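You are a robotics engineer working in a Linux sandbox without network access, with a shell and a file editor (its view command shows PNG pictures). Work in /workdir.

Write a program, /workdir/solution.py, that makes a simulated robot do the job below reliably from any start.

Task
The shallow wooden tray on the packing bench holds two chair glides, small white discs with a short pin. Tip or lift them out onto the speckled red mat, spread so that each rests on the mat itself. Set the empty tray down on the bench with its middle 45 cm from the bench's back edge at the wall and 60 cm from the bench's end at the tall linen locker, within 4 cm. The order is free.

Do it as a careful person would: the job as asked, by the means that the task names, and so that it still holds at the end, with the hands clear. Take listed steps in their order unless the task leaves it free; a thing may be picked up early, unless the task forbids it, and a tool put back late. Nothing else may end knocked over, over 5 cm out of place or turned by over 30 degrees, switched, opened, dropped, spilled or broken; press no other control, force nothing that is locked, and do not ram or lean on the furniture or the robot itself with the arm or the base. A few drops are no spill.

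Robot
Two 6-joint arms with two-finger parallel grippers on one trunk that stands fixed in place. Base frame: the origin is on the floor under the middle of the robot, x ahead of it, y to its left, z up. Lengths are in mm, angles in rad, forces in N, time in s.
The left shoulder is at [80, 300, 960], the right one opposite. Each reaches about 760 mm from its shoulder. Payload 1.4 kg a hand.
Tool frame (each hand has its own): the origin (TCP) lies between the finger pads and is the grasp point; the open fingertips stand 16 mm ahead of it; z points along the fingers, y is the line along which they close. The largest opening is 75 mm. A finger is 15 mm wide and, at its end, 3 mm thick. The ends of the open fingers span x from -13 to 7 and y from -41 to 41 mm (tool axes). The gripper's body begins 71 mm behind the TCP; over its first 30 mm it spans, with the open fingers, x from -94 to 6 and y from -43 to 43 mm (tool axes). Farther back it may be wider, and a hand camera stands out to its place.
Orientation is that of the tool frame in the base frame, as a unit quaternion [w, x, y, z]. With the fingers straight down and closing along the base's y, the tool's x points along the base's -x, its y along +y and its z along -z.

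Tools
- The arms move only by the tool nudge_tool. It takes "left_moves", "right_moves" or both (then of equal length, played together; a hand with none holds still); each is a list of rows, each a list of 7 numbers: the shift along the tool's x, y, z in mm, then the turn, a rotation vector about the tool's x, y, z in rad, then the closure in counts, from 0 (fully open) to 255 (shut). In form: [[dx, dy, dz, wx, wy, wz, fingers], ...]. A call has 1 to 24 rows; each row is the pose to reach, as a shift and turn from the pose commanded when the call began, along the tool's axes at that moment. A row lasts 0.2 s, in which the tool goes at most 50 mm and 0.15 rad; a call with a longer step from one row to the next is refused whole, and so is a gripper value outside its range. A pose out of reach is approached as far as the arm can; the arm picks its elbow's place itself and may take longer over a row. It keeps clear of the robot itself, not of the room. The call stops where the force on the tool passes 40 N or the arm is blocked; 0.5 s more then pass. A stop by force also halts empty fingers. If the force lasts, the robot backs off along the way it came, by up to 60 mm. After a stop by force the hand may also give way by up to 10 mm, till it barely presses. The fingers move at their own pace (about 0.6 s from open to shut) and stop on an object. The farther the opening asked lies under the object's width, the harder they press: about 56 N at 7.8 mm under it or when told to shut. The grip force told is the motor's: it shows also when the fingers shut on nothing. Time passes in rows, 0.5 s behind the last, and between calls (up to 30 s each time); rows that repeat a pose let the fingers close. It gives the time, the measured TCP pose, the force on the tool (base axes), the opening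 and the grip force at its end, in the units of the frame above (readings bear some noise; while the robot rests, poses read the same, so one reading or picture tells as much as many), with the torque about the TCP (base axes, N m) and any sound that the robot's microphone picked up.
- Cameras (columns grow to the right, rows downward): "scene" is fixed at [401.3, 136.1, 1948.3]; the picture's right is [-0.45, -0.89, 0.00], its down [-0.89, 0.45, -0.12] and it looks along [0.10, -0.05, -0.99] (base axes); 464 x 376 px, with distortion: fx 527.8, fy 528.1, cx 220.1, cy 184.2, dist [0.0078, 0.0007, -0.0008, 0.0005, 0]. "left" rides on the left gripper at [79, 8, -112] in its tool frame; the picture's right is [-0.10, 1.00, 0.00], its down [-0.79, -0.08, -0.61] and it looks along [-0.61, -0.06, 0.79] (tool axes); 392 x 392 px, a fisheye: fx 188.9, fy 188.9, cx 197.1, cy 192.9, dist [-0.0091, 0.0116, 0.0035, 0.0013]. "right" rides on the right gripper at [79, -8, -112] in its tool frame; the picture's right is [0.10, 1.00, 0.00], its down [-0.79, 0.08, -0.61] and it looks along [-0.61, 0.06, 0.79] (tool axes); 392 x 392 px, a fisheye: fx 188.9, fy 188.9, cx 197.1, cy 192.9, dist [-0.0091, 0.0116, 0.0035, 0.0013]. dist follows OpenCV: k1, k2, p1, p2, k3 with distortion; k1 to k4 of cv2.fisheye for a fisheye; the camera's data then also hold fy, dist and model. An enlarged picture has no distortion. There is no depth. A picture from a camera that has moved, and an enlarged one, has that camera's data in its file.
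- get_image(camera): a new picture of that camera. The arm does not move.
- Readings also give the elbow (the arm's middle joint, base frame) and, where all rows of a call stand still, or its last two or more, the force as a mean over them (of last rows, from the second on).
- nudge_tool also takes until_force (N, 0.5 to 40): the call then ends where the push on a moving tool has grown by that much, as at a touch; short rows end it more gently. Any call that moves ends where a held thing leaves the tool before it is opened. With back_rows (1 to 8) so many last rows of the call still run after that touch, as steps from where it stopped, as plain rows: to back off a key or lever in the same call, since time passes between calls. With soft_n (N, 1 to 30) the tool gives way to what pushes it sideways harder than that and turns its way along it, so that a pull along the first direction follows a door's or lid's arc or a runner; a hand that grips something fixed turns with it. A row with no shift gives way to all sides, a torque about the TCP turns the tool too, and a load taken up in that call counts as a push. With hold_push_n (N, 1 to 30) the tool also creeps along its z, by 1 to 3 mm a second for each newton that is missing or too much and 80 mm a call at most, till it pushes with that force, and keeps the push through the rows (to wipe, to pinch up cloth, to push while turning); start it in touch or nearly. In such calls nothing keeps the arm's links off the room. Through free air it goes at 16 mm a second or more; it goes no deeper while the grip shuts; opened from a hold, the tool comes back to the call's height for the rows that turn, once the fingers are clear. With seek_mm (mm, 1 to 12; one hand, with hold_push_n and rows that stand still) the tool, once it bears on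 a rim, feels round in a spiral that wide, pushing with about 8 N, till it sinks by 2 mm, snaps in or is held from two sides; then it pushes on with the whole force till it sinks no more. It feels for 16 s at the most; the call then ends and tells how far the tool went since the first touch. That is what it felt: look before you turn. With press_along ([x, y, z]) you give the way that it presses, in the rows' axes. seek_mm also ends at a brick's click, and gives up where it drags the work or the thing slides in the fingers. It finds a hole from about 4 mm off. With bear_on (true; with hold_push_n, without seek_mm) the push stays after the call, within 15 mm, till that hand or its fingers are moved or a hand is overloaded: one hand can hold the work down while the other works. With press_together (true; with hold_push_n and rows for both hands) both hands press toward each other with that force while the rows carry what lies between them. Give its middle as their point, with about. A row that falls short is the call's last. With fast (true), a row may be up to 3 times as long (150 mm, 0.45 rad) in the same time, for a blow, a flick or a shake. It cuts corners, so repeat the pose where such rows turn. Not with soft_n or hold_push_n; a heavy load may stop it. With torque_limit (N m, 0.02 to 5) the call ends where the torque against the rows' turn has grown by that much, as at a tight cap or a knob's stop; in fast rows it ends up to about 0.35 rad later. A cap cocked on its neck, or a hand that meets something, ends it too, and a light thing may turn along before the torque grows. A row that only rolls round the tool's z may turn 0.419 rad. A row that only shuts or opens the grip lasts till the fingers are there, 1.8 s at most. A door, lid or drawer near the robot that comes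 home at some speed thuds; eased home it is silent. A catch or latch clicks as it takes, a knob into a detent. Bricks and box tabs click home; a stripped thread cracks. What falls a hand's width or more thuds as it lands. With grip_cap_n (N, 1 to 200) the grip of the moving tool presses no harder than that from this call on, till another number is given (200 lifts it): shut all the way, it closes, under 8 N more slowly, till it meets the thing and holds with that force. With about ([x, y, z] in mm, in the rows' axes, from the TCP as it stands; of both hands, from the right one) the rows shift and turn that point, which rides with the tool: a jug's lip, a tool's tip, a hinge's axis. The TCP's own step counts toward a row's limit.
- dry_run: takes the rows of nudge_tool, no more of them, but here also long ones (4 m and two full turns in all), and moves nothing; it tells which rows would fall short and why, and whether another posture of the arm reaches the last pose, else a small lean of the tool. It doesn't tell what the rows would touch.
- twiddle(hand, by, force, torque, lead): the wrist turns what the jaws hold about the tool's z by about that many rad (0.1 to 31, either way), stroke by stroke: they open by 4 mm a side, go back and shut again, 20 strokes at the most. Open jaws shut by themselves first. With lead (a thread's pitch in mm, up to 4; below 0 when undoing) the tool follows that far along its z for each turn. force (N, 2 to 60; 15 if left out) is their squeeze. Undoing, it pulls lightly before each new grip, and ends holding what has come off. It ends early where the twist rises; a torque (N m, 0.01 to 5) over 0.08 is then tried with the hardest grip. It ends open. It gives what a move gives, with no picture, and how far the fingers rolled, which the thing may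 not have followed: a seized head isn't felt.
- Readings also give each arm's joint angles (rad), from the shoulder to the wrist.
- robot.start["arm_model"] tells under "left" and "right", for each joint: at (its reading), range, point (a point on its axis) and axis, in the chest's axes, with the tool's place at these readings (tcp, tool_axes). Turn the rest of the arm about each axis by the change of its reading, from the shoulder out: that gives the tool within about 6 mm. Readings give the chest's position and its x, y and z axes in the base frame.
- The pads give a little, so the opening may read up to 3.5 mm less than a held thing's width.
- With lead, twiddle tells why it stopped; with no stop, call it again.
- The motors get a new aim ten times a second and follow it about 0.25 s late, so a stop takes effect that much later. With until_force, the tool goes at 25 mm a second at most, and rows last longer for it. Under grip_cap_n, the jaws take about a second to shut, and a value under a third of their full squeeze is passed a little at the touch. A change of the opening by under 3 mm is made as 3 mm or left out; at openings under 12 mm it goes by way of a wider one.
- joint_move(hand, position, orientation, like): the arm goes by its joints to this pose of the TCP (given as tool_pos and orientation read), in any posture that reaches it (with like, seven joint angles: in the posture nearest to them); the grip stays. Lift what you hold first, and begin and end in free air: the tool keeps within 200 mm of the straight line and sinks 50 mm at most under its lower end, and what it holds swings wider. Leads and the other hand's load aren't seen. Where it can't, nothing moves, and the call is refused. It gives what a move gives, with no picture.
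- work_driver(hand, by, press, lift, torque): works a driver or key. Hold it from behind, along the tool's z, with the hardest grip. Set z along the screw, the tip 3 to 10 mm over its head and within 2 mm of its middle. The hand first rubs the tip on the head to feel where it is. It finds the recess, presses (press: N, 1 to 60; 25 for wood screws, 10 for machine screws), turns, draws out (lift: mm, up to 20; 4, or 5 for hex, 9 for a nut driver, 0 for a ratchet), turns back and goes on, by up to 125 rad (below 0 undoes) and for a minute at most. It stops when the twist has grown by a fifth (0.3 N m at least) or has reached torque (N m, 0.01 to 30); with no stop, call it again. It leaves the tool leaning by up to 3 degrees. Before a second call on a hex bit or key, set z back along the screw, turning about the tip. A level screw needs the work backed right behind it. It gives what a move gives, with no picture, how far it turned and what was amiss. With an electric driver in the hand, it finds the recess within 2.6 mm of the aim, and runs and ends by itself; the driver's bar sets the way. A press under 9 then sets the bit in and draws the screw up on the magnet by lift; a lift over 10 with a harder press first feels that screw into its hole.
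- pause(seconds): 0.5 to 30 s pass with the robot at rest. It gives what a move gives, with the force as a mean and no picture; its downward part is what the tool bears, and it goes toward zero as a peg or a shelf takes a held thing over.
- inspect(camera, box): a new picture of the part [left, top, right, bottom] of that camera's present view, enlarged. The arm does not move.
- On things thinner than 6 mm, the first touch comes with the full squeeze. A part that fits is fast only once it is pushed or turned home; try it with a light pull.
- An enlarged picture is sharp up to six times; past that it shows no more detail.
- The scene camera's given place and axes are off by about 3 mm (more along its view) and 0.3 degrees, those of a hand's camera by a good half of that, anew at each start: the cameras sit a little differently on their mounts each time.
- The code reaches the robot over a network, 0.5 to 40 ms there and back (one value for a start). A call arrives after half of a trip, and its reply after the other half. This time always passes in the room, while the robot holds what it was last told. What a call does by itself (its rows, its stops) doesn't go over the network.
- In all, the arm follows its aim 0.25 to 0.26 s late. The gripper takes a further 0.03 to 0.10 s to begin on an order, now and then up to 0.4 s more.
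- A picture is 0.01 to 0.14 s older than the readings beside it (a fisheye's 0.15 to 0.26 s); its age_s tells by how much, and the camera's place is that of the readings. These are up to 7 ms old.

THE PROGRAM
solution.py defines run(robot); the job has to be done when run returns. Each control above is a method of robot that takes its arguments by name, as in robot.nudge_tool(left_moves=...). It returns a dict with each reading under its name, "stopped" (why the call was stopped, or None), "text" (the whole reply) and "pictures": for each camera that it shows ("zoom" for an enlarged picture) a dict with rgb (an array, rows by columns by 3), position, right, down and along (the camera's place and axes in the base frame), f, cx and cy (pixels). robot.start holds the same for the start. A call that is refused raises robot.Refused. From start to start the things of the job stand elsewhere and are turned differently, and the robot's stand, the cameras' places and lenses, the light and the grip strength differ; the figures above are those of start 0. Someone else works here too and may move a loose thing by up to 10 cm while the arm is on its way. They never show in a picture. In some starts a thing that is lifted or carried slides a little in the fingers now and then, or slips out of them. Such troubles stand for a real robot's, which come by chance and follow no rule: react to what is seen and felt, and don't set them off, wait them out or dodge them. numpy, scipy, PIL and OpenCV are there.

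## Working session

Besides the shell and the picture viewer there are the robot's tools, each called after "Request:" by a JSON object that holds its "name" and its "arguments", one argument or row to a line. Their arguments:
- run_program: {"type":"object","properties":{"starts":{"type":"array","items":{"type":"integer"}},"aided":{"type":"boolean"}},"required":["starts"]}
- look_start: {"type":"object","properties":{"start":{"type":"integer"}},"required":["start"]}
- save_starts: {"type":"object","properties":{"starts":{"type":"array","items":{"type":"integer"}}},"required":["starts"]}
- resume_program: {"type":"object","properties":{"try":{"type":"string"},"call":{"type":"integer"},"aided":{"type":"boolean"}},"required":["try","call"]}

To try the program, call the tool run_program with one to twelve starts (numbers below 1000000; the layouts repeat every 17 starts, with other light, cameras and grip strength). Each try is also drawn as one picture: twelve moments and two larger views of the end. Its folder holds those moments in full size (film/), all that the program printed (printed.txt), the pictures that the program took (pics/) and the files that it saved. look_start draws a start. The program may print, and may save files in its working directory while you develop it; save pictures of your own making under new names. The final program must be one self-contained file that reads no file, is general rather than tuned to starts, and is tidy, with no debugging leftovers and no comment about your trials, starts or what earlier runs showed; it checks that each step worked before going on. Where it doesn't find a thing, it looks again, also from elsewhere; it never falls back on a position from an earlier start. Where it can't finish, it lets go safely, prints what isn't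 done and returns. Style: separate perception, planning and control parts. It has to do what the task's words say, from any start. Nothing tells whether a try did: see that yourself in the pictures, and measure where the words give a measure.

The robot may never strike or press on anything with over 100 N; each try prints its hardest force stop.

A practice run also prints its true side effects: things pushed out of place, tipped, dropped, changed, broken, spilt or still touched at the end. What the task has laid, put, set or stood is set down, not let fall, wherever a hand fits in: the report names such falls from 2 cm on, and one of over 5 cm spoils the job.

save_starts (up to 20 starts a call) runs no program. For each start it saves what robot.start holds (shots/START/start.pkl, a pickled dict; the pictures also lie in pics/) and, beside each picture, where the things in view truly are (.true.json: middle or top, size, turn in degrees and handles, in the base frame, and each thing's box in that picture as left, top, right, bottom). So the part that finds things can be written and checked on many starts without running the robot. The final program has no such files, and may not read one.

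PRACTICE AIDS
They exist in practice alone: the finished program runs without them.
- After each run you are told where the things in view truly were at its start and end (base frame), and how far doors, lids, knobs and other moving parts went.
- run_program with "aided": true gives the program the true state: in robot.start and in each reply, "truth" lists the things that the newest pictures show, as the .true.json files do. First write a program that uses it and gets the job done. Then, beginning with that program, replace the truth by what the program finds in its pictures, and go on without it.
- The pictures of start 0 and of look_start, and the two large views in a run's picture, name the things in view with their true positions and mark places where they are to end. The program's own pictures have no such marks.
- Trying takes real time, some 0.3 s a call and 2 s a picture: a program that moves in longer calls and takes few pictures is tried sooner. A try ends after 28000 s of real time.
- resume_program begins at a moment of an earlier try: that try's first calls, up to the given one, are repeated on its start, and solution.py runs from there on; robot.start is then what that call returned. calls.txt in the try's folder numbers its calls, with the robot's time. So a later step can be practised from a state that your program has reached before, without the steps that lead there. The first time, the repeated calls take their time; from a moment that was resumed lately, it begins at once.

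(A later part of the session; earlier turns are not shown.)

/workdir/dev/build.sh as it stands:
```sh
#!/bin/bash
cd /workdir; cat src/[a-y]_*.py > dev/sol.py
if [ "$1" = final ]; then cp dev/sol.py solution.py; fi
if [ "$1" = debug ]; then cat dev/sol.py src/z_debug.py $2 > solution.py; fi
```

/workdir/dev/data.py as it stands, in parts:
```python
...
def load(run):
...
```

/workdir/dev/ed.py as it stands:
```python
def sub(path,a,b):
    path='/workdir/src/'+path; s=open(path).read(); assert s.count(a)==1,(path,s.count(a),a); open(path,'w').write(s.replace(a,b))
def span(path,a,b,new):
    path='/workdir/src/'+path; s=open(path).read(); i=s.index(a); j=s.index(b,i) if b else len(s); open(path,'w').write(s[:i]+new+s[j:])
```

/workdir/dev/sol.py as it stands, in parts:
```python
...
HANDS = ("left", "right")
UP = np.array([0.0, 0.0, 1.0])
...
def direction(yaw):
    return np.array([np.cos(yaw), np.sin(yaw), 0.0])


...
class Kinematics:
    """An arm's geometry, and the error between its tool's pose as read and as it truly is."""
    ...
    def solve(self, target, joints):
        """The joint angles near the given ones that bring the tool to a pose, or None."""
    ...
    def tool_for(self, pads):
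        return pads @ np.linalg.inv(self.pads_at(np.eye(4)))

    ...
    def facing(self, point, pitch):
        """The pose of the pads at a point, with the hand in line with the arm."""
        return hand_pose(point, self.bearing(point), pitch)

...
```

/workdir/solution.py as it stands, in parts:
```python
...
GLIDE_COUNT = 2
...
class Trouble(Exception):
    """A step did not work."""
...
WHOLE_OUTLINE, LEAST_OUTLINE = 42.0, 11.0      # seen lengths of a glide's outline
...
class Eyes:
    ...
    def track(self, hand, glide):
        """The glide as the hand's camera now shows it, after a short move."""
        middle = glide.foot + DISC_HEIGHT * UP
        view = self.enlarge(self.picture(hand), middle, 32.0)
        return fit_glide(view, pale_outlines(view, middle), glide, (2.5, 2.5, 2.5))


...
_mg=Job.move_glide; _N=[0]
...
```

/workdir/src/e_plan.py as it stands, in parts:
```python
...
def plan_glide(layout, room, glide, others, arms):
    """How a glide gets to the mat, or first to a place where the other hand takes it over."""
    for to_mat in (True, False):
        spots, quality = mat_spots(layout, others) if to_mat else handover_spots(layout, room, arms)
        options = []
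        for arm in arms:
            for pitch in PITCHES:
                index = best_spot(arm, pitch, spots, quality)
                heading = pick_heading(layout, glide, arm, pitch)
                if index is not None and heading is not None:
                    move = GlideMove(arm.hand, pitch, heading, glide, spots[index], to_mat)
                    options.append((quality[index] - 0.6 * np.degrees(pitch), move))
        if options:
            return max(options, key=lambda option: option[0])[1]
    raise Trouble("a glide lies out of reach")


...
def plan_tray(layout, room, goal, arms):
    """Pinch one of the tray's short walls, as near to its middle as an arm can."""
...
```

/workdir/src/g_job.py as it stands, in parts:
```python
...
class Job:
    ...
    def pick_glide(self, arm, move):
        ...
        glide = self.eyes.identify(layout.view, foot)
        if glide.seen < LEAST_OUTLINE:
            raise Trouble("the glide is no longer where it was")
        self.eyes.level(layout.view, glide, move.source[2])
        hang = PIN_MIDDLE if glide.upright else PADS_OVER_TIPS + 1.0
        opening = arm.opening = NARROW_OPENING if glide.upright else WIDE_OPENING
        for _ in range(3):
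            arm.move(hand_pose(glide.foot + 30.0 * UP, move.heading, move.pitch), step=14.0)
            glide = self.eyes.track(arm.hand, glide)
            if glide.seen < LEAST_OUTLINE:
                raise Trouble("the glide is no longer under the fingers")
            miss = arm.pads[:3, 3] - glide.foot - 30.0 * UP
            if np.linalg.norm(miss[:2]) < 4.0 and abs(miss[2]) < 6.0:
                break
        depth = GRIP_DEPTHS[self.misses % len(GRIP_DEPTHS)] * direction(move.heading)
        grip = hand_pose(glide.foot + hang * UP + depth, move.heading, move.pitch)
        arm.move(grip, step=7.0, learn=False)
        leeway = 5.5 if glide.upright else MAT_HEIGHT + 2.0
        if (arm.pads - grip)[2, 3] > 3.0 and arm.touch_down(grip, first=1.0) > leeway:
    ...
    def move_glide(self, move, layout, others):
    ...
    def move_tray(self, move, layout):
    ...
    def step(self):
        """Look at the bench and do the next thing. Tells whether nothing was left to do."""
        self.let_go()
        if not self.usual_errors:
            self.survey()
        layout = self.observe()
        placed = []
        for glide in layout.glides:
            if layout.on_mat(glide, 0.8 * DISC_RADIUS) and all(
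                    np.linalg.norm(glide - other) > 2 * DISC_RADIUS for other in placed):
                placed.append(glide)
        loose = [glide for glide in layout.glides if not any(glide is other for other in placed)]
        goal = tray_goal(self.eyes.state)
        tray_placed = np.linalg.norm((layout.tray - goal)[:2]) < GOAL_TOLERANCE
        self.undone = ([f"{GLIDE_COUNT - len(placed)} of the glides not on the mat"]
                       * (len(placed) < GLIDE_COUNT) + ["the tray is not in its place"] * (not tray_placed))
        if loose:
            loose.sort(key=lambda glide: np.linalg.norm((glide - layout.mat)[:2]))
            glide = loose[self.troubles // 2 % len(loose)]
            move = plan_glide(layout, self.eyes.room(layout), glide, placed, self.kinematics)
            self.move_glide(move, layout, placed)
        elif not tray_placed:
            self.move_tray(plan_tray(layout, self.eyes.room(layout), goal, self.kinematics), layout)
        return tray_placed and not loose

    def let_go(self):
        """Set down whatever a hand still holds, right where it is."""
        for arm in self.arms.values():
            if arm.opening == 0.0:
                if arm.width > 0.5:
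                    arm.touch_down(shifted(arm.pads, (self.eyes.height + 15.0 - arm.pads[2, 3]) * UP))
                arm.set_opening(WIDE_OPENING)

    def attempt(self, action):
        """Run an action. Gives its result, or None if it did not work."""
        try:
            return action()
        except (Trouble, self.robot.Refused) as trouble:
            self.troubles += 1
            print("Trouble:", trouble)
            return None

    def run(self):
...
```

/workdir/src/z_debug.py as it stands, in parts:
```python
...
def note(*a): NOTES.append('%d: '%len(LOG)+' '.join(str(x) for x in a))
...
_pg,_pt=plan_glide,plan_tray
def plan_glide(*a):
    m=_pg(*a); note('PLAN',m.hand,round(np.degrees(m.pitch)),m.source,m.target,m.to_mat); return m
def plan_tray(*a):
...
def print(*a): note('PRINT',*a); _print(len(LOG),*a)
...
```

```bash
cd /workdir; ls runs | tail -30; cat dev/notes.py dev/result.py dev/ed.py dev/data.py dev/pics.py
```

```text
012_start41
012_start42
013_start42
014_start41
015_start37
016_start18
016_start36
016_start37
016_start41
016_start42
021_start36
022_start43
022_start45
022_start46
022_start47
022_start48
022_start49
023_start201
023_start211
023_start214
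023_start232
023_start234
023_start264
024_start211
024_start264
024_start51
024_start53
025_start264
025_start55
025_start56
import pickle,sys,re,numpy as np
run=sys.argv[1]; lo,hi=map(int,sys.argv[2:4])
L=pickle.load(open(f'/workdir/runs/{run}/log.pkl','rb'))
N={}
for l in open(f'/workdir/runs/{run}/notes.txt'):
    if re.match(r'\d+:',l): N.setdefault(int(l.split(':')[0]),[]).append(l.rstrip())
old=None
for i,(n,k,r) in enumerate(L):
    if not lo<=i+1<=hi: continue
    for l in N.get(i+1,[]): print(re.sub(r' +',' ',re.sub(r'lead \[.*?\]','',l).replace('err(h,s,z)','e'))[:190])
    T=sorted((t['name'][:3],*map(round,t['centre']),round(t['yaw']),round(t.get('tilt',0))) for t in r.get('truth',[]) if t['name'] in('chair glide','capsule dish','scouring pad'))
    if T and T!=old: print('     T',i+1,*[t for t in T if not old or t not in old]); old=T
import pickle,sys,glob,numpy as np,re
np.set_printoptions(precision=0,suppress=True,linewidth=220)
for d in sorted(glob.glob(f'/workdir/runs/{sys.argv[1]}*'),key=lambda d:(d.split('/')[-1][:3],int(d.split('start')[-1]))):
    N=open(d+'/notes.txt').read().split('\n')
    plans=[' '.join(l.split()[2:4]) for l in N if 'PLAN' in l and 'tray' not in l]
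    plans+=['T'+l.split()[3][0]+re.search(r'\] (\d+) ',l).group(1) for l in N if 'PLAN tray' in l]
    L=pickle.load(open(d+'/log.pkl','rb')); T={}; G=[]
    for n,k,r in L:
        tr=r.get('truth',[])
        for t in tr: T[t['name']]=t
        g=[t for t in tr if t['name']=='chair glide']
        if len(g)==2: G=g
    end=''
    if T:
        b=T['packing bench']['top']; t=T['capsule dish']; m=T['scouring pad']; a=np.radians(m['yaw']); R=np.array([[np.cos(a),-np.sin(a)],[np.sin(a),np.cos(a)]])
        end='tray %s yaw %.0f'%(np.array(t['centre'][:2])-(b[0]-20,b[1]+130),t['yaw'])+' gl '+' '.join('%.0f/%.0f'%((np.array([75,50])-abs((np.array(g['centre'][:2])-m['centre'][:2])@R)).min(),g['centre'][2]) for g in G)
    n=int(d.split('start')[-1])
    print(d.split('/')[-1],'L%d'%(n%17),','.join(plans),'|',end,'| touch',*[l.split()[-1] for l in N if 'touch' in l],'| w',*[l.split()[4] for l in N if 'opening 0.0' in l],'| shift',*[l.split()[-1] for l in N if ' shift ' in l],'| calls',len(L))
    for l in N:
        if ('PRINT' in l and 'Done' not in l) or 'STOP' in l or 'Error' in l: print('     ',l[:200])
def sub(path,a,b):
    path='/workdir/src/'+path; s=open(path).read(); assert s.count(a)==1,(path,s.count(a),a); open(path,'w').write(s.replace(a,b))
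def span(path,a,b,new):
    path='/workdir/src/'+path; s=open(path).read(); i=s.index(a); j=s.index(b,i) if b else len(s); open(path,'w').write(s[:i]+new+s[j:])
import pickle,json,time,glob,sys
from sol import *
np.set_printoptions(precision=1,suppress=True,linewidth=200)
def tool_pose(r,h):
    w,x,y,z=r[h+'_orientation']
    return make_pose(Rotation.from_quat([x,y,z,w]).as_matrix(),r[h+'_tool_pos'])
def load(run):
    L=pickle.load(open(f'/workdir/runs/{run}/log.pkl','rb'))
    s=L[0][2]
    gains={c:white_balance(p) for c,p in s['pictures'].items()}
    mount={h:np.linalg.inv(tool_pose(s,h))@camera_pose(s['pictures'][h]) for h in HANDS}
    views=[]
    for n,k,r in L[1:]:
        for c,p in r.get('pictures',{}).items():
            cam=k['camera']
            v=View(cam,p,gains[cam],mount.get(cam)); v.rgb=p['rgb']; v.truth=r.get('truth'); v.last=r.get('last')
            views.append(v)
    v0=View('scene',s['pictures']['scene'],gains['scene']); v0.rgb=s['pictures']['scene']['rgb']
    return s,v0,views
def truth(s):
    T={}
    for t in s['truth']: T.setdefault(t['name'],[]).append(t)
    return T
def draw(v,pts,im=None,col=(0,255,0),k=2):
    if im is None: im=cv2.resize(np.ascontiguousarray(v.rgb[:,:,::-1]),None,fx=k,fy=k,interpolation=cv2.INTER_CUBIC)
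    for p in v.project(pts):
        if np.abs(p).max()<2000: cv2.circle(im,tuple(np.round((p+.5)*k*16-8).astype(int).tolist()),16,col,-1,cv2.LINE_AA,4)
    return im
def sheet(ims,n=3,name='a'):
    H=max(i.shape[0] for i in ims); W=max(i.shape[1] for i in ims)
    o=[]
    for i in ims:
        c=np.zeros((H,W,3),np.uint8); c[:i.shape[0],:i.shape[1]]=i; o.append(c)
    while len(o)%n: o.append(o[0]*0)
    cv2.imwrite(f'/workdir/view/{name}.png',np.vstack([np.hstack(o[i:i+n]) for i in range(0,len(o),n)]))
import pickle,cv2,numpy as np,sys
# usage: pics.py run:i,j,k run:...   (indices as in notes = log index + 1)
ims=[]
for a in sys.argv[1:]:
    run,idx=a.split(':'); L=pickle.load(open(f'/workdir/runs/{run}/log.pkl','rb'))
    for part in idx.split(','):
        lo,hi=(map(int,part.split('-')) if '-' in part else (int(part),)*2)
        for i in range(lo,hi+1):
            for c,p in L[i-1][2].get('pictures',{}).items():
                c=np.zeros((392,392,3),np.uint8); im=p['rgb'][:392,:392,::-1]; c[:im.shape[0],:im.shape[1]]=im
                cv2.putText(c,f'{run[-7:]} {i}',(5,385),0,0.6,(0,255,0),1); ims.append(c)
while len(ims)%4: ims.append(ims[0]*0)
cv2.imwrite('/workdir/view/a.png',np.vstack([np.hstack(ims[i:i+4]) for i in range(0,len(ims),4)]))
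```

```bash
cd /workdir/dev; python notes.py 025_start55 0 70; cat ../runs/025_start55/printed.txt | head -30
```

```text
     T 1 ('cap', 650, 29, 869, 90, 0) ('cha', 650, -1, 871, 90, 0) ('cha', 650, 59, 871, 90, 0) ('sco', 613, -122, 865, -177, 0)
2: move l [390.3 303.2 905. ] e [-2.5 1.2 -0.9] w 75.0 J3 1.57
3: move l [337.8 303.7 970. ] e [0.2 0.3 0.4] w 75.0 J3 1.59
6: move r [ 389.7 -298.9 905. ] e [-1.2 -0.7 0. ] w 75.0 J3 1.57
7: move r [ 338.6 -299.6 970. ] e [ 0.1 -0.9 0.2] w 75.0 J3 1.59
18: survey goal [596.7 224.6 863. ] {'left fingers': array([-2.2, -1.4, 0.8]), 'right fingers': array([-1.3, -0.8, 1.5]), 'front': array([522.1, 0. , 31.1]), 'back': array([1047.1]), 'end': 
21: look left True mat [ 612.4 -126.1 3. ] tray [647.1 28. -91. ] gl [649. 57.8 867. ] [648.2 -0.2 867. ] [ 724.3 -262. 863. ] E [ 0.8 2.1 0.6 4.5 6.2 -4.2]
26: look right True mat [ 611.7 -128.6 3. ] tray [645.6 21. -90. ] gl [648.1 49.9 867. ] [647.9 -10.3 867. ] [ 731.3 -257.5 863. ] E [ 0.4 -0.2 -4.5 2.4 -3.3 -5.4]
31: look left True mat [ 612.7 -125.7 3.6] tray [647.1 27.5 -91. ] gl [648. 58.4 867. ] [650.1 -2.6 867. ] [ 722.8 -260.3 863. ] E [ 0.4 2.5 1.1 4.4 5.6 -5.2]
32: PLAN left 50 [650.1 -2.6 867. ] [ 571.8 -113.2 872. ] True
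33: move l [623.5 11.1 967. ] e [1. 0.9 0.7] w 15.1 J3 0.90
34: look left True mat [ 612.7 -127.2 3. ] tray [647.1 27.5 -91. ] gl [649. 54. 867.] [648. -6. 867.] [ 774.6 -103.3 863. ] E [0.3 2.6 1.2 7.4 3.4 3.1]
35: fit [648. -6. 867.] -> [649.7 -5.7 868.3] [ 0.1 -0.6] 60.0
36: move l [649.7 -5.7 897. ] e [-1.2 -0.6 -0. ] w 15.1 J3 0.86
     T 36 ('cha', 674, -20, 871, 91, 0)
38: track [649.7 -5.7 867. ] -> [653. -11.9 873.5] [3.4 2.4] 26.0
39: move l [653. -11.9 903.5] e [-0.3 0.1 -0.9] w 15.1 J3 0.77
41: track [653. -11.9 873.5] -> [656.7 -14.3 872.8] [5.5 2.4] 31.0
42: move l [656.7 -14.3 902.8] e [-1. -0.2 -1. ] w 15.1 J3 0.72
44: track [656.7 -14.3 872.8] -> [659.5 -16.5 871.7] [6.1 1.8] 33.5
45: move l [659.5 -16.5 881.7] e [-1.2 -0. -7.7] T w 15.1 J3 0.74
47: opening 0.0 -> 0.0 grip 5.5
47: PRINT Trouble: the fingers missed the glide
49: opening 36.0 -> 36.0 grip 0.2
50: move l [654.1 -13.6 908. ] e [-1.1 0. -0.5] w 36.0 J3 0.69
51: move l [608.9 10.3 973. ] e [-1.6 -0.9 -3.8] w 36.0 J3 0.98
54: look left True mat [ 612.4 -125. 3.4] tray [647.1 29. -91. ] gl [650.2 59.9 867. ] [672.6 -19.8 867. ] [ 722.1 -257.9 863. ] E [ 0.6 2.4 1.3 5.5 5.5 -5.9]
55: PRINT Trouble: a glide lies out of reach
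58: look left True mat [ 612.1 -125.4 3.5] tray [647.1 28.5 -91. ] gl [650.1 59.4 867. ] [672.4 -20.3 867. ] [ 737.6 -325.6 863. ] E [ 0.6 2.4 1.3 5.5 4.9 -5.6]
59: PLAN left 50 [650.1 59.4 867. ] [ 571.3 -112.9 872. ] True
60: move l [622.3 70.7 967. ] e [-1.9 -0.7 -7.8] w 16.3 J3 1.13
61: look left True mat [ 612.8 -124.2 2.9] tray [647.1 28.5 -91. ] gl [650.2 57.2 867. ] [673.8 -22.8 867. ] [775.6 -83.8 863. ] E [0.8 2.4 1.4 7. 3.7 1.6]
62: fit [650.2 57.2 867. ] -> [651.4 57.8 867.5] [-0. -0.5] 56.0
63: move l [651.4 57.8 897. ] e [3.3 0.6 5.1] w 16.3 J3 1.10
65: track [651.4 57.8 867. ] -> [652. 57.3 867.2] [ 0.2 -0. ] 47.0
66: move l [648.7 58.6 877.2] e [3.9 1.3 1.8] T w 16.3 J3 1.18
     T 67 ('cha', 651, 61, 872, 89, 0)
68: opening 0.0 -> 6.8 grip 29.8
69: move l [653.1 58.7 905. ] e [0.1 1.8 0.2] w 6.8 J3 1.11
     T 69 ('cha', 652, 63, 896, 90, 0)
70: move l [ 571.3 -112.9 905. ] e [ 0.4 -0.2 0.2] w 6.8 J3 0.90
     T 70 ('cha', 572, -105, 894, 72, 1)
47 Trouble: the fingers missed the glide
55 Trouble: a glide lies out of reach
80 Trouble: a glide lies out of reach
84 Trouble: a glide lies out of reach
88 Trouble: a glide lies out of reach
92 Trouble: a glide lies out of reach
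96 Trouble: a glide lies out of reach
100 Trouble: a glide lies out of reach
104 Trouble: a glide lies out of reach
108 Trouble: a glide lies out of reach
112 Trouble: a glide lies out of reach
116 Trouble: a glide lies out of reach
120 Trouble: a glide lies out of reach
124 Trouble: a glide lies out of reach
128 Trouble: a glide lies out of reach
130 Not done: 1 of the glides not on the mat; the tray is not in its place
```

```bash
cd /workdir/dev; cat > t_layouts.py <<'E'
import pickle,glob,json,numpy as np
from sol import *
np.set_printoptions(precision=0,suppress=True,linewidth=200)
seen={}
for d in glob.glob('/workdir/shots/*'):
    n=int(d.split('/')[-1]); 
    fs=glob.glob(d+'/pics/*scene.true.json')
    if not fs: continue
    T=json.load(open(fs[0]))
    if isinstance(T,dict): T=T.get('things',T)
    seen.setdefault(n%17,[]).append((n,T))
for L in sorted(seen):
    for n,T in seen[L][:1]:
        o=[]
        for t in T:
            if t['name'] in('chair glide','capsule dish','scouring pad'): o.append((t['name'][:3],*map(round,t['centre'][:2]),round(t['yaw'])))
            if t['name']=='packing bench': o.append(('goal',round(t['top'][0]-20),round(t['top'][1]+130)))
        print(L,n,len(seen[L]),*sorted(o))
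E
python t_layouts.py
```

```text
0 102 8 ('cap', 578, 70, 90) ('cha', 578, 40, 90) ('cha', 578, 100, 90) ('goal', 550, 230) ('sco', 542, -118, 172)
1 256 7 ('cap', 570, 120, 90) ('cha', 570, 90, 90) ('cha', 570, 150, 90) ('goal', 550, 280) ('sco', 577, -78, 1)
2 274 8 ('cap', 600, 77, 90) ('cha', 600, 47, 90) ('cha', 600, 107, 90) ('goal', 550, 280) ('sco', 533, -120, 107)
3 3 7 ('cap', 565, 70, 90) ('cha', 565, 40, 90) ('cha', 565, 100, 90) ('goal', 550, 230) ('sco', 562, -110, -18)
4 106 7 ('cap', 650, 29, 90) ('cha', 650, -1, 90) ('cha', 650, 59, 90) ('goal', 600, 230) ('sco', 613, -122, -177)
5 277 7 ('cap', 600, 38, 90) ('cha', 600, 8, 90) ('cha', 600, 68, 90) ('goal', 550, 230) ('sco', 609, -158, 179)
6 108 7 ('cap', 650, 167, 90) ('cha', 650, 137, 90) ('cha', 650, 197, 90) ('goal', 600, 280) ('sco', 659, -6, -179)
7 245 6 ('cap', 621, 170, 90) ('cha', 621, 140, 90) ('cha', 621, 200, 90) ('goal', 550, 330) ('sco', 596, -12, -5)
8 212 6 ('cap', 600, 38, 90) ('cha', 600, 8, 90) ('cha', 600, 68, 90) ('goal', 550, 230) ('sco', 562, -126, 161)
9 230 6 ('cap', 600, 158, 90) ('cha', 600, 128, 90) ('cha', 600, 188, 90) ('goal', 550, 280) ('sco', 562, -7, -18)
10 248 6 ('cap', 650, 87, 90) ('cha', 650, 57, 90) ('cha', 650, 117, 90) ('goal', 600, 280) ('sco', 662, -95, 173)
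11 113 6 ('cap', 600, 123, 90) ('cha', 600, 93, 90) ('cha', 600, 153, 90) ('goal', 550, 230) ('sco', 616, -45, -29)
12 233 6 ('cap', 650, 176, 90) ('cha', 650, 146, 90) ('cha', 650, 206, 90) ('goal', 600, 280) ('sco', 661, 21, -178)
13 251 7 ('cap', 600, 155, 90) ('cha', 600, 125, 90) ('cha', 600, 185, 90) ('goal', 550, 280) ('sco', 595, -28, 5)
14 14 7 ('cap', 600, 217, 90) ('cha', 600, 187, 90) ('cha', 600, 247, 90) ('goal', 550, 330) ('sco', 572, 39, -22)
15 219 8 ('cap', 600, 217, 90) ('cha', 600, 187, 90) ('cha', 600, 247, 90) ('goal', 550, 330) ('sco', 595, 40, 176)
16 271 8 ('cap', 600, 40, 90) ('cha', 600, 10, 90) ('cha', 600, 70, 90) ('goal', 550, 230) ('sco', 610, -134, -177)
```

```bash
cd /workdir/dev; cat > t_reach.py <<'E'
import pickle,numpy as np
from sol import *
np.set_printoptions(precision=2,suppress=True,linewidth=200)
L=pickle.load(open('/workdir/runs/025_start55/log.pkl','rb')); s=L[0][2]
print(s['arm_model']['left']['range'],s['arm_model']['right']['range'])
for name,E in (('zero',{'left':np.zeros(6),'right':np.zeros(6)}),('run',{'left':np.array([0.6,2.4,1.3,5.5,5.5,-5.9])/([57.3]*3+[1]*3),'right':np.array([0.4,-0.2,-4.5,2.4,-3.3,-5.4])/([57.3]*3+[1]*3)})):
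  st={**E,'left fingers':np.array([-2.2,-1.4,.8]),'right fingers':np.array([-1.3,-.8,1.5])}
  for h in HANDS:
    K=Kinematics(s,h,st)
    for pitch in (40,50,55,60):
        out=[]
        for d in range(600,740,10):
            p=K.points[0]*(1,1,0)+d*direction(-0.45*np.sign(K.points[0][1]))+905*UP
            j=K.solve(K.tool_for(K.facing(p,np.radians(pitch))),K.rest)
            out.append('%d:%s'%(d,'-' if j is None else '%.2f'%j[2]))
        print(name,h,pitch,*out)
print(K.points,K.low,K.high)
E
python t_reach.py; grep -n "left fingers" ../runs/025_start55/notes.txt
```

```text
[[-2.58309, 3.01942], [-1.53589, 2.05949], [0.0, 0.0], [0.03491, 3.05433], [-1.53589, 1.53589], [0.03491, 3.10669], [-2.05949, 2.05949]] [[-2.58309, 3.01942], [-1.53589, 2.05949], [0.0, 0.0], [0.03491, 3.05433], [-1.53589, 1.53589], [0.03491, 3.10669], [-2.05949, 2.05949]]
zero left 40 600:0.98 610:0.88 620:0.75 630:0.57 640:- 650:- 660:- 670:- 680:- 690:- 700:- 710:- 720:- 730:-
zero left 50 600:1.36 610:1.29 620:1.21 630:1.13 640:1.04 650:0.94 660:0.82 670:0.67 680:0.42 690:- 700:- 710:- 720:- 730:-
zero left 55 600:1.50 610:1.44 620:1.37 630:1.30 640:1.22 650:1.14 660:1.05 670:0.95 680:0.83 690:0.68 700:0.45 710:- 720:- 730:-
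zero left 60 600:1.62 610:1.56 620:1.50 630:1.43 640:1.37 650:1.29 660:1.22 670:1.13 680:1.04 690:0.94 700:0.82 710:0.67 720:- 730:-
zero right 40 600:0.98 610:0.87 620:0.74 630:0.55 640:- 650:- 660:- 670:- 680:- 690:- 700:- 710:- 720:- 730:-
zero right 50 600:1.35 610:1.28 620:1.21 630:1.12 640:1.03 650:0.93 660:0.81 670:0.66 680:- 690:- 700:- 710:- 720:- 730:-
zero right 55 600:1.50 610:1.43 620:1.37 630:1.29 640:1.22 650:1.13 660:1.04 670:0.94 680:0.82 690:0.67 700:0.43 710:- 720:- 730:-
zero right 60 600:1.62 610:1.56 620:1.50 630:1.43 640:1.37 650:1.29 660:1.22 670:1.13 680:1.04 690:0.94 700:0.82 710:0.66 720:- 730:-
run left 40 600:1.01 610:0.91 620:0.78 630:0.62 640:- 650:- 660:- 670:- 680:- 690:- 700:- 710:- 720:- 730:-
run left 50 600:1.37 610:1.30 620:1.22 630:1.14 640:1.05 650:0.95 660:0.83 670:0.69 680:0.47 690:- 700:- 710:- 720:- 730:-
run left 55 600:1.50 610:1.44 620:1.37 630:1.30 640:1.23 650:1.14 660:1.05 670:0.95 680:0.83 690:0.69 700:0.46 710:- 720:- 730:-
run left 60 600:1.62 610:1.56 620:1.50 630:1.43 640:1.37 650:1.29 660:1.22 670:1.13 680:1.04 690:0.94 700:0.82 710:0.66 720:- 730:-
run right 40 600:0.92 610:0.80 620:0.65 630:- 640:- 650:- 660:- 670:- 680:- 690:- 700:- 710:- 720:- 730:-
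run right 50 600:1.31 610:1.24 620:1.16 630:1.07 640:0.97 650:0.86 660:0.72 670:0.53 680:- 690:- 700:- 710:- 720:- 730:-
run right 55 600:1.46 610:1.39 620:1.32 630:1.25 640:1.17 650:1.08 660:0.98 670:0.87 680:0.73 690:0.55 700:- 710:- 720:- 730:-
run right 60 600:1.58 610:1.52 620:1.46 630:1.39 640:1.32 650:1.24 660:1.16 670:1.07 680:0.97 690:0.86 700:0.72 710:0.52 720:- 730:-
[[  60.1 -299.8  919.1]
 [  80.1 -299.6  960. ]
 [ 199.1 -298.9 1195.6]
 [ 441.1 -297.3 1124.6]
 [ 480.7 -297.  1050.6]
 [ 441.3 -297.5 1015.3]] [-2.58 -1.54  0.42 -1.54  0.03 -2.06] [3.02 2.06 3.05 1.54 3.11 2.06]
5:18: survey goal [596.7 224.6 863. ] {'left fingers': array([-2.2, -1.4,  0.8]), 'right fingers': array([-1.3, -0.8,  1.5]), 'front': array([522.1,   0. ,  31.1]), 'back': array([1047.1]), 'end': array([-376.5])}
```

```bash
cd /workdir/dev; cat > t_trackstats.py <<'E'
import glob,re,numpy as np,pickle,sys
np.set_printoptions(precision=1,suppress=True,linewidth=200)
for d in sorted(glob.glob('/workdir/runs/02[1-9]*')+glob.glob('/workdir/runs/0[3-9]*')):
    try: N=open(d+'/notes.txt').read().split('\n')
    except: continue
    out=[];last=0
    for l in N:
        if ' fit ' in l or ' track ' in l:
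            v=[np.array(x.split(),float) for x in re.findall(r'\[(.*?)\]',l)]; seen=float(l.split()[-1])
            if ' fit ' in l: out.append('| F%.0f'%seen)
            else: out.append('%.0f:%.1f,%.1f'%(seen,np.linalg.norm((v[1]-v[0])[:2]),(v[1]-v[0])[2]))
        if 'Trouble' in l: out.append('!'+l.split('Trouble: ')[1][4:22].replace(' ','_'))
    print(d.split('/')[-1],*out[:34])
E
python t_trackstats.py; python result.py 02 | cut -c1-150 | grep -v Trouble
```

```text
022_start43 | F54 51:0.4,-1.2 | F52 51:0.9,-0.5
022_start45 | F56 54:1.4,-0.9 | F55 39:1.4,-0.2
022_start46 | F55 56:0.7,-0.7 | F56 44:2.3,1.9
022_start47 | F56 52:0.4,-0.8 | F54 44:0.4,-0.7
022_start48 | F58 59:1.1,-1.5 | F55 52:0.6,-1.3
022_start49 | F53 52:0.1,-0.8 | F50 50:0.3,-0.4 !left_arm_was_stopp
023_start201 | F56 56:1.1,-1.1 | F55 57:0.8,-1.2
023_start211 | F59 58:1.1,-0.5 !nger_came_down_on_ | F56 52:1.4,-0.8 | F54 52:0.8,-0.4 !left_arm_was_stopp
023_start214 | F57 0:0.0,0.4 !glide_is_no_longer | F58 47:0.1,-0.9 | F52 50:0.2,-1.0 | F54 | F68 68:1.2,-1.1
023_start232 | F56 55:1.0,-1.0 | F54 45:0.9,-0.6
023_start234 | F58 52:0.5,-0.5 | F52 48:0.6,-1.2 !left_arm_was_stopp
023_start264 | F56 56:0.7,-0.9 | F53 52:0.8,-0.7 !fingers_missed_the | F56 41:3.2,-1.9 !fingers_missed_the | F46 40:0.9,1.2 !fingers_missed_the | F40 27:1.1,0.1 !fingers_missed_the | F33 20:0.7,-2.3
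024_start211 | F56 4:10.5,6.0 !glide_is_no_longer | F56 54:2.0,-0.7 | F54 54:0.6,-0.8
024_start264 | F58 52:1.2,-0.3 !ced_drop_3 | F18 | F14 | F16 | F12 | F6 !ound_no_way_there; | F18 | F18 | F12 | F9 !ound_no_way_there; | F18 | F18 | F13 | F5 | F18 !ound_no_way_there; | F18 | F16 | F13 | F8 | F20 !ound_no_way_there; | F14 | F18 | F15 | F7 | F20 !ound_no_way_there; | F12 | F20
024_start51 | F52 51:0.4,0.4 !ced_drop_1 | F60 46:1.4,1.1 | F49 46:1.4,0.0
024_start53 | F58 58:1.4,-1.0 !ced_drop_2 | F52 58:1.1,-0.7 | F52 46:2.4,-0.1
025_start264 | F54 54:0.7,-1.2 !ced_drop_3 | F59 | F58 61:3.8,-1.3 | F50 0:0.0,0.0 !glide_is_no_longer | F58 60:0.8,-2.4
025_start55 | F60 26:7.0,6.5 31:4.4,-0.7 34:3.6,-1.1 !fingers_missed_the !ide_lies_out_of_re | F56 47:0.8,0.2 !ide_lies_out_of_re !ide_lies_out_of_re !ide_lies_out_of_re !ide_lies_out_of_re !ide_lies_out_of_re !ide_lies_out_of_re !ide_lies_out_of_re !ide_lies_out_of_re !ide_lies_out_of_re !ide_lies_out_of_re !ide_lies_out_of_re !ide_lies_out_of_re !ide_lies_out_of_re
025_start56 | F66 62:3.3,-0.8 !ced_drop_0 | F55 | F52 47:1.5,-0.3 !nger_came_down_on_ | F56 | F70 0:0.0,0.0 !glide_is_no_longer | F54 | F68 50:1.8,-2.2 50:1.0,0.1 | F54 | F53 46:2.1,-0.9 46:1.5,0.0 !fingers_missed_the | F14 | F18 | F10 | F61 | F52 44:2.3,0.2Traceback (most recent call last):
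  File "/workdir/dev/result.py", line 4, in <module>
    N=open(d+'/notes.txt').read().split('\n')
      ~~~~^^^^^^^^^^^^^^^^
FileNotFoundError: [Errno 2] No such file or directory: '/workdir/runs/021_start36/notes.txt'
```

```bash
cd /workdir/dev; cat > /tmp/x.py <<'E'
from ed import *
sub('e_plan.py','''    """How a glide gets to the mat, or first to a place where the other hand takes it over."""
''','''    """How a glide gets to the mat, or first to a place where the other hand takes it over.
    None if no hand reaches it."""
''')
sub('e_plan.py','''    raise Trouble("a glide lies out of reach")
''','''    return None
''')
span('g_job.py','''        self.undone = ([f"{GLIDE_COUNT''','''    def let_go''','''        self.undone = [] if tray_placed else ["the tray is not in its place"]
        if len(placed) < GLIDE_COUNT:
            self.undone.append(f"only {len(placed)} of {GLIDE_COUNT} glides seen on the mat")
        if tray_placed and not loose:
            return True

        room = self.eyes.room(layout)
        loose.sort(key=lambda glide: np.linalg.norm((glide - layout.mat)[:2]))
        moves = [plan_glide(layout, room, glide, placed, self.kinematics) for glide in loose]
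        moves = [move for move in moves if move is not None]
        if moves:
            self.move_glide(moves[self.troubles // 2 % len(moves)], layout, placed)
        elif not tray_placed:
            # This also brings a glide nearer that lies out of reach in the tray.
            self.move_tray(plan_tray(layout, room, goal, self.kinematics), layout)
        else:
            raise Trouble("a glide lies out of reach")
        return False

''')
sub('g_job.py','''            glide = self.eyes.track(arm.hand, glide)
            if glide.seen < LEAST_OUTLINE:
''','''            expected, glide = glide, self.eyes.track(arm.hand, glide)
            if glide.seen < LEAST_OUTLINE or np.linalg.norm(glide.foot - expected.foot) > 6.0:
''')
sub('z_debug.py',"m=_pg(*a); note('PLAN',m.hand,round(np.degrees(m.pitch)),m.source,m.target,m.to_mat); return m","m=_pg(*a); note('plan',m); return m\n_mg=Job.move_glide\ndef _mgl(s,m,*a): note('PLAN',m.hand,str(round(np.degrees(m.pitch)))+'H'*(not m.to_mat),m.source,m.target,m.to_mat); return _mg(s,m,*a)\nJob.move_glide=_mgl")
E
PYTHONPATH=$PYTHONPATH:. python /tmp/x.py; sed -i "s/note('plan',m); return m/note('plan',m and m.hand); return m/" ../src/z_debug.py; ./build.sh debug; python -c "import ast;ast.parse(open('/workdir/solution.py').read())"; python result.py 02[2-5] | cut -c1-150 | grep -v Trouble
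```

```text
022_start43 L9 left 40,left 40,Tl35 | tray [  0. -24.] yaw 90 gl 35/876 31/876 | touch -0.9 0.3 -0.4 0.2 | w 6.7 6.7 2.6 | shift 8.4 | calls 87
022_start45 L11 left 40,left 50,Tl35 | tray [-8. -9.] yaw 90 gl 43/876 31/876 | touch 1.7 2.4 1.0 -1.3 | w 7.0 7.0 2.4 | shift 1.8 | calls 83
022_start46 L12 left 40,left 50,Tl35 | tray [ -5. -19.] yaw 91 gl 46/876 31/876 | touch 2.3 0.1 2.4 0.7 | w 7.0 7.0 2.5 | shift 7.6 | calls 83
022_start47 L13 left 40,left 44,Tl35 | tray [-10. -15.] yaw 90 gl 37/876 33/876 | touch 0.6 0.8 3.0 0.5 | w 6.2 6.7 2.5 | shift 8.7 | calls 82
022_start48 L14 left 40,left 40,Tl35 | tray [-8. -5.] yaw 91 gl 37/876 36/876 | touch 1.5 0.5 2.8 0.5 | w 6.9 6.9 2.4 | shift 4.5 | calls 82
022_start49 L15 left 40,left 40,Tl35,Tl35,Tl35 | tray [ 6. -5.] yaw 90 gl 37/876 31/876 | touch 0.9 0.8 0.8 0.1 0.5 -0.3 0.4 0.9 | w 6.9 6.9 2.5 2.5 2
      71: STOP clock: 91.8
023_start201 L14 left 40,left 40,Tl35 | tray [-10.  -5.] yaw 90 gl 36/876 34/876 | touch -1.7 -0.9 -0.2 0.4 | w 6.7 6.6 2.5 | shift 1.8 | calls 87
023_start211 L7 left 40,left 40,left 40,Tl35,Tl35 | tray [ -7. -13.] yaw 90 gl 35/876 30/876 | touch 9.2 1.4 0.6 0.9 3.5 2.2 0.1 | w 7.0 7.0 2.6 2.6 |
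      86: STOP clock: 110.7
023_start214 L10 left 50,left 50,left 40,right 44,Tl40 | tray [ -8. -10.] yaw 90 gl 36/876 29/876 | touch 2.6 1.5 1.3 5.4 1.6 | w 6.6 6.3 6.6 2.4 | sh
023_start232 L11 left 40,left 47,Tl35 | tray [-14.  -5.] yaw 90 gl 33/876 31/876 | touch 2.2 2.9 0.7 -1.5 | w 6.5 6.5 2.4 | shift 3.5 | calls 86
023_start234 L13 left 40,left 44,Tl35,Tl35 | tray [-10.  -4.] yaw 90 gl 35/876 32/876 | touch -1.2 -0.7 1.0 1.2 1.1 | w 6.8 6.8 2.4 2.4 | shift 4.0 2.
      73: STOP clock: 92.6
023_start264 L9 left 40,left 40,left 40,left 40,left 40,left 40,Tl35 | tray [-12.  -8.] yaw 91 gl 37/876 31/876 | touch 0.0 -1.1 2.9 0.2 | w 6.4 0.0 0
024_start51 L0 left 40,left 40,left 47,Tl35 | tray [-9.  2.] yaw 90 gl 38/876 32/876 | touch 3.1 -0.4 2.2 4.8 -2.0 | w 6.8 18.1 6.6 2.5 | shift 3.5 | 
024_start53 L2 left 40,left 40,left 47,Tl35 | tray [-9. -7.] yaw 91 gl 43/876 34/876 | touch 2.2 2.2 1.5 -0.6 | w 6.8 6.5 6.2 2.5 | shift 4.3 | calls 
024_start211 L7 left 40,left 40,left 40,Tl35 | tray [-7. -6.] yaw 91 gl 37/876 33/876 | touch 0.4 0.5 4.6 1.9 | w 7.0 7.0 2.6 | shift 8.5 | calls 92
024_start264 L9 left 40 | tray [  50. -122.] yaw 90 gl -147/871 -8/871 | touch | w 6.4 | shift | calls 260
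      260: PRINT Not done: 2 of the glides not on the mat; the tray is not in its place
025_start55 L4 left 50,left 50 | tray [  50. -201.] yaw 90 gl 34/876 -49/871 | touch 2.8 | w 0.0 6.8 | shift | calls 130
      130: PRINT Not done: 1 of the glides not on the mat; the tray is not in its place
025_start56 L5 right 40,right 40,right 47,right 44,right 40,right 40,Tl35 | tray [-15. -12.] yaw 90 gl 35/876 48/876 | touch 18.3 -3.5 6.4 -3.0 7.1 2.
025_start264 L9 left 40,left 40,left 40,left 40,Tl35 | tray [-10.  -8.] yaw 91 gl 37/876 35/876 | touch 1.5 0.1 1.3 3.1 0.3 | w 6.7 6.4 6.4 2.5 | shif
```

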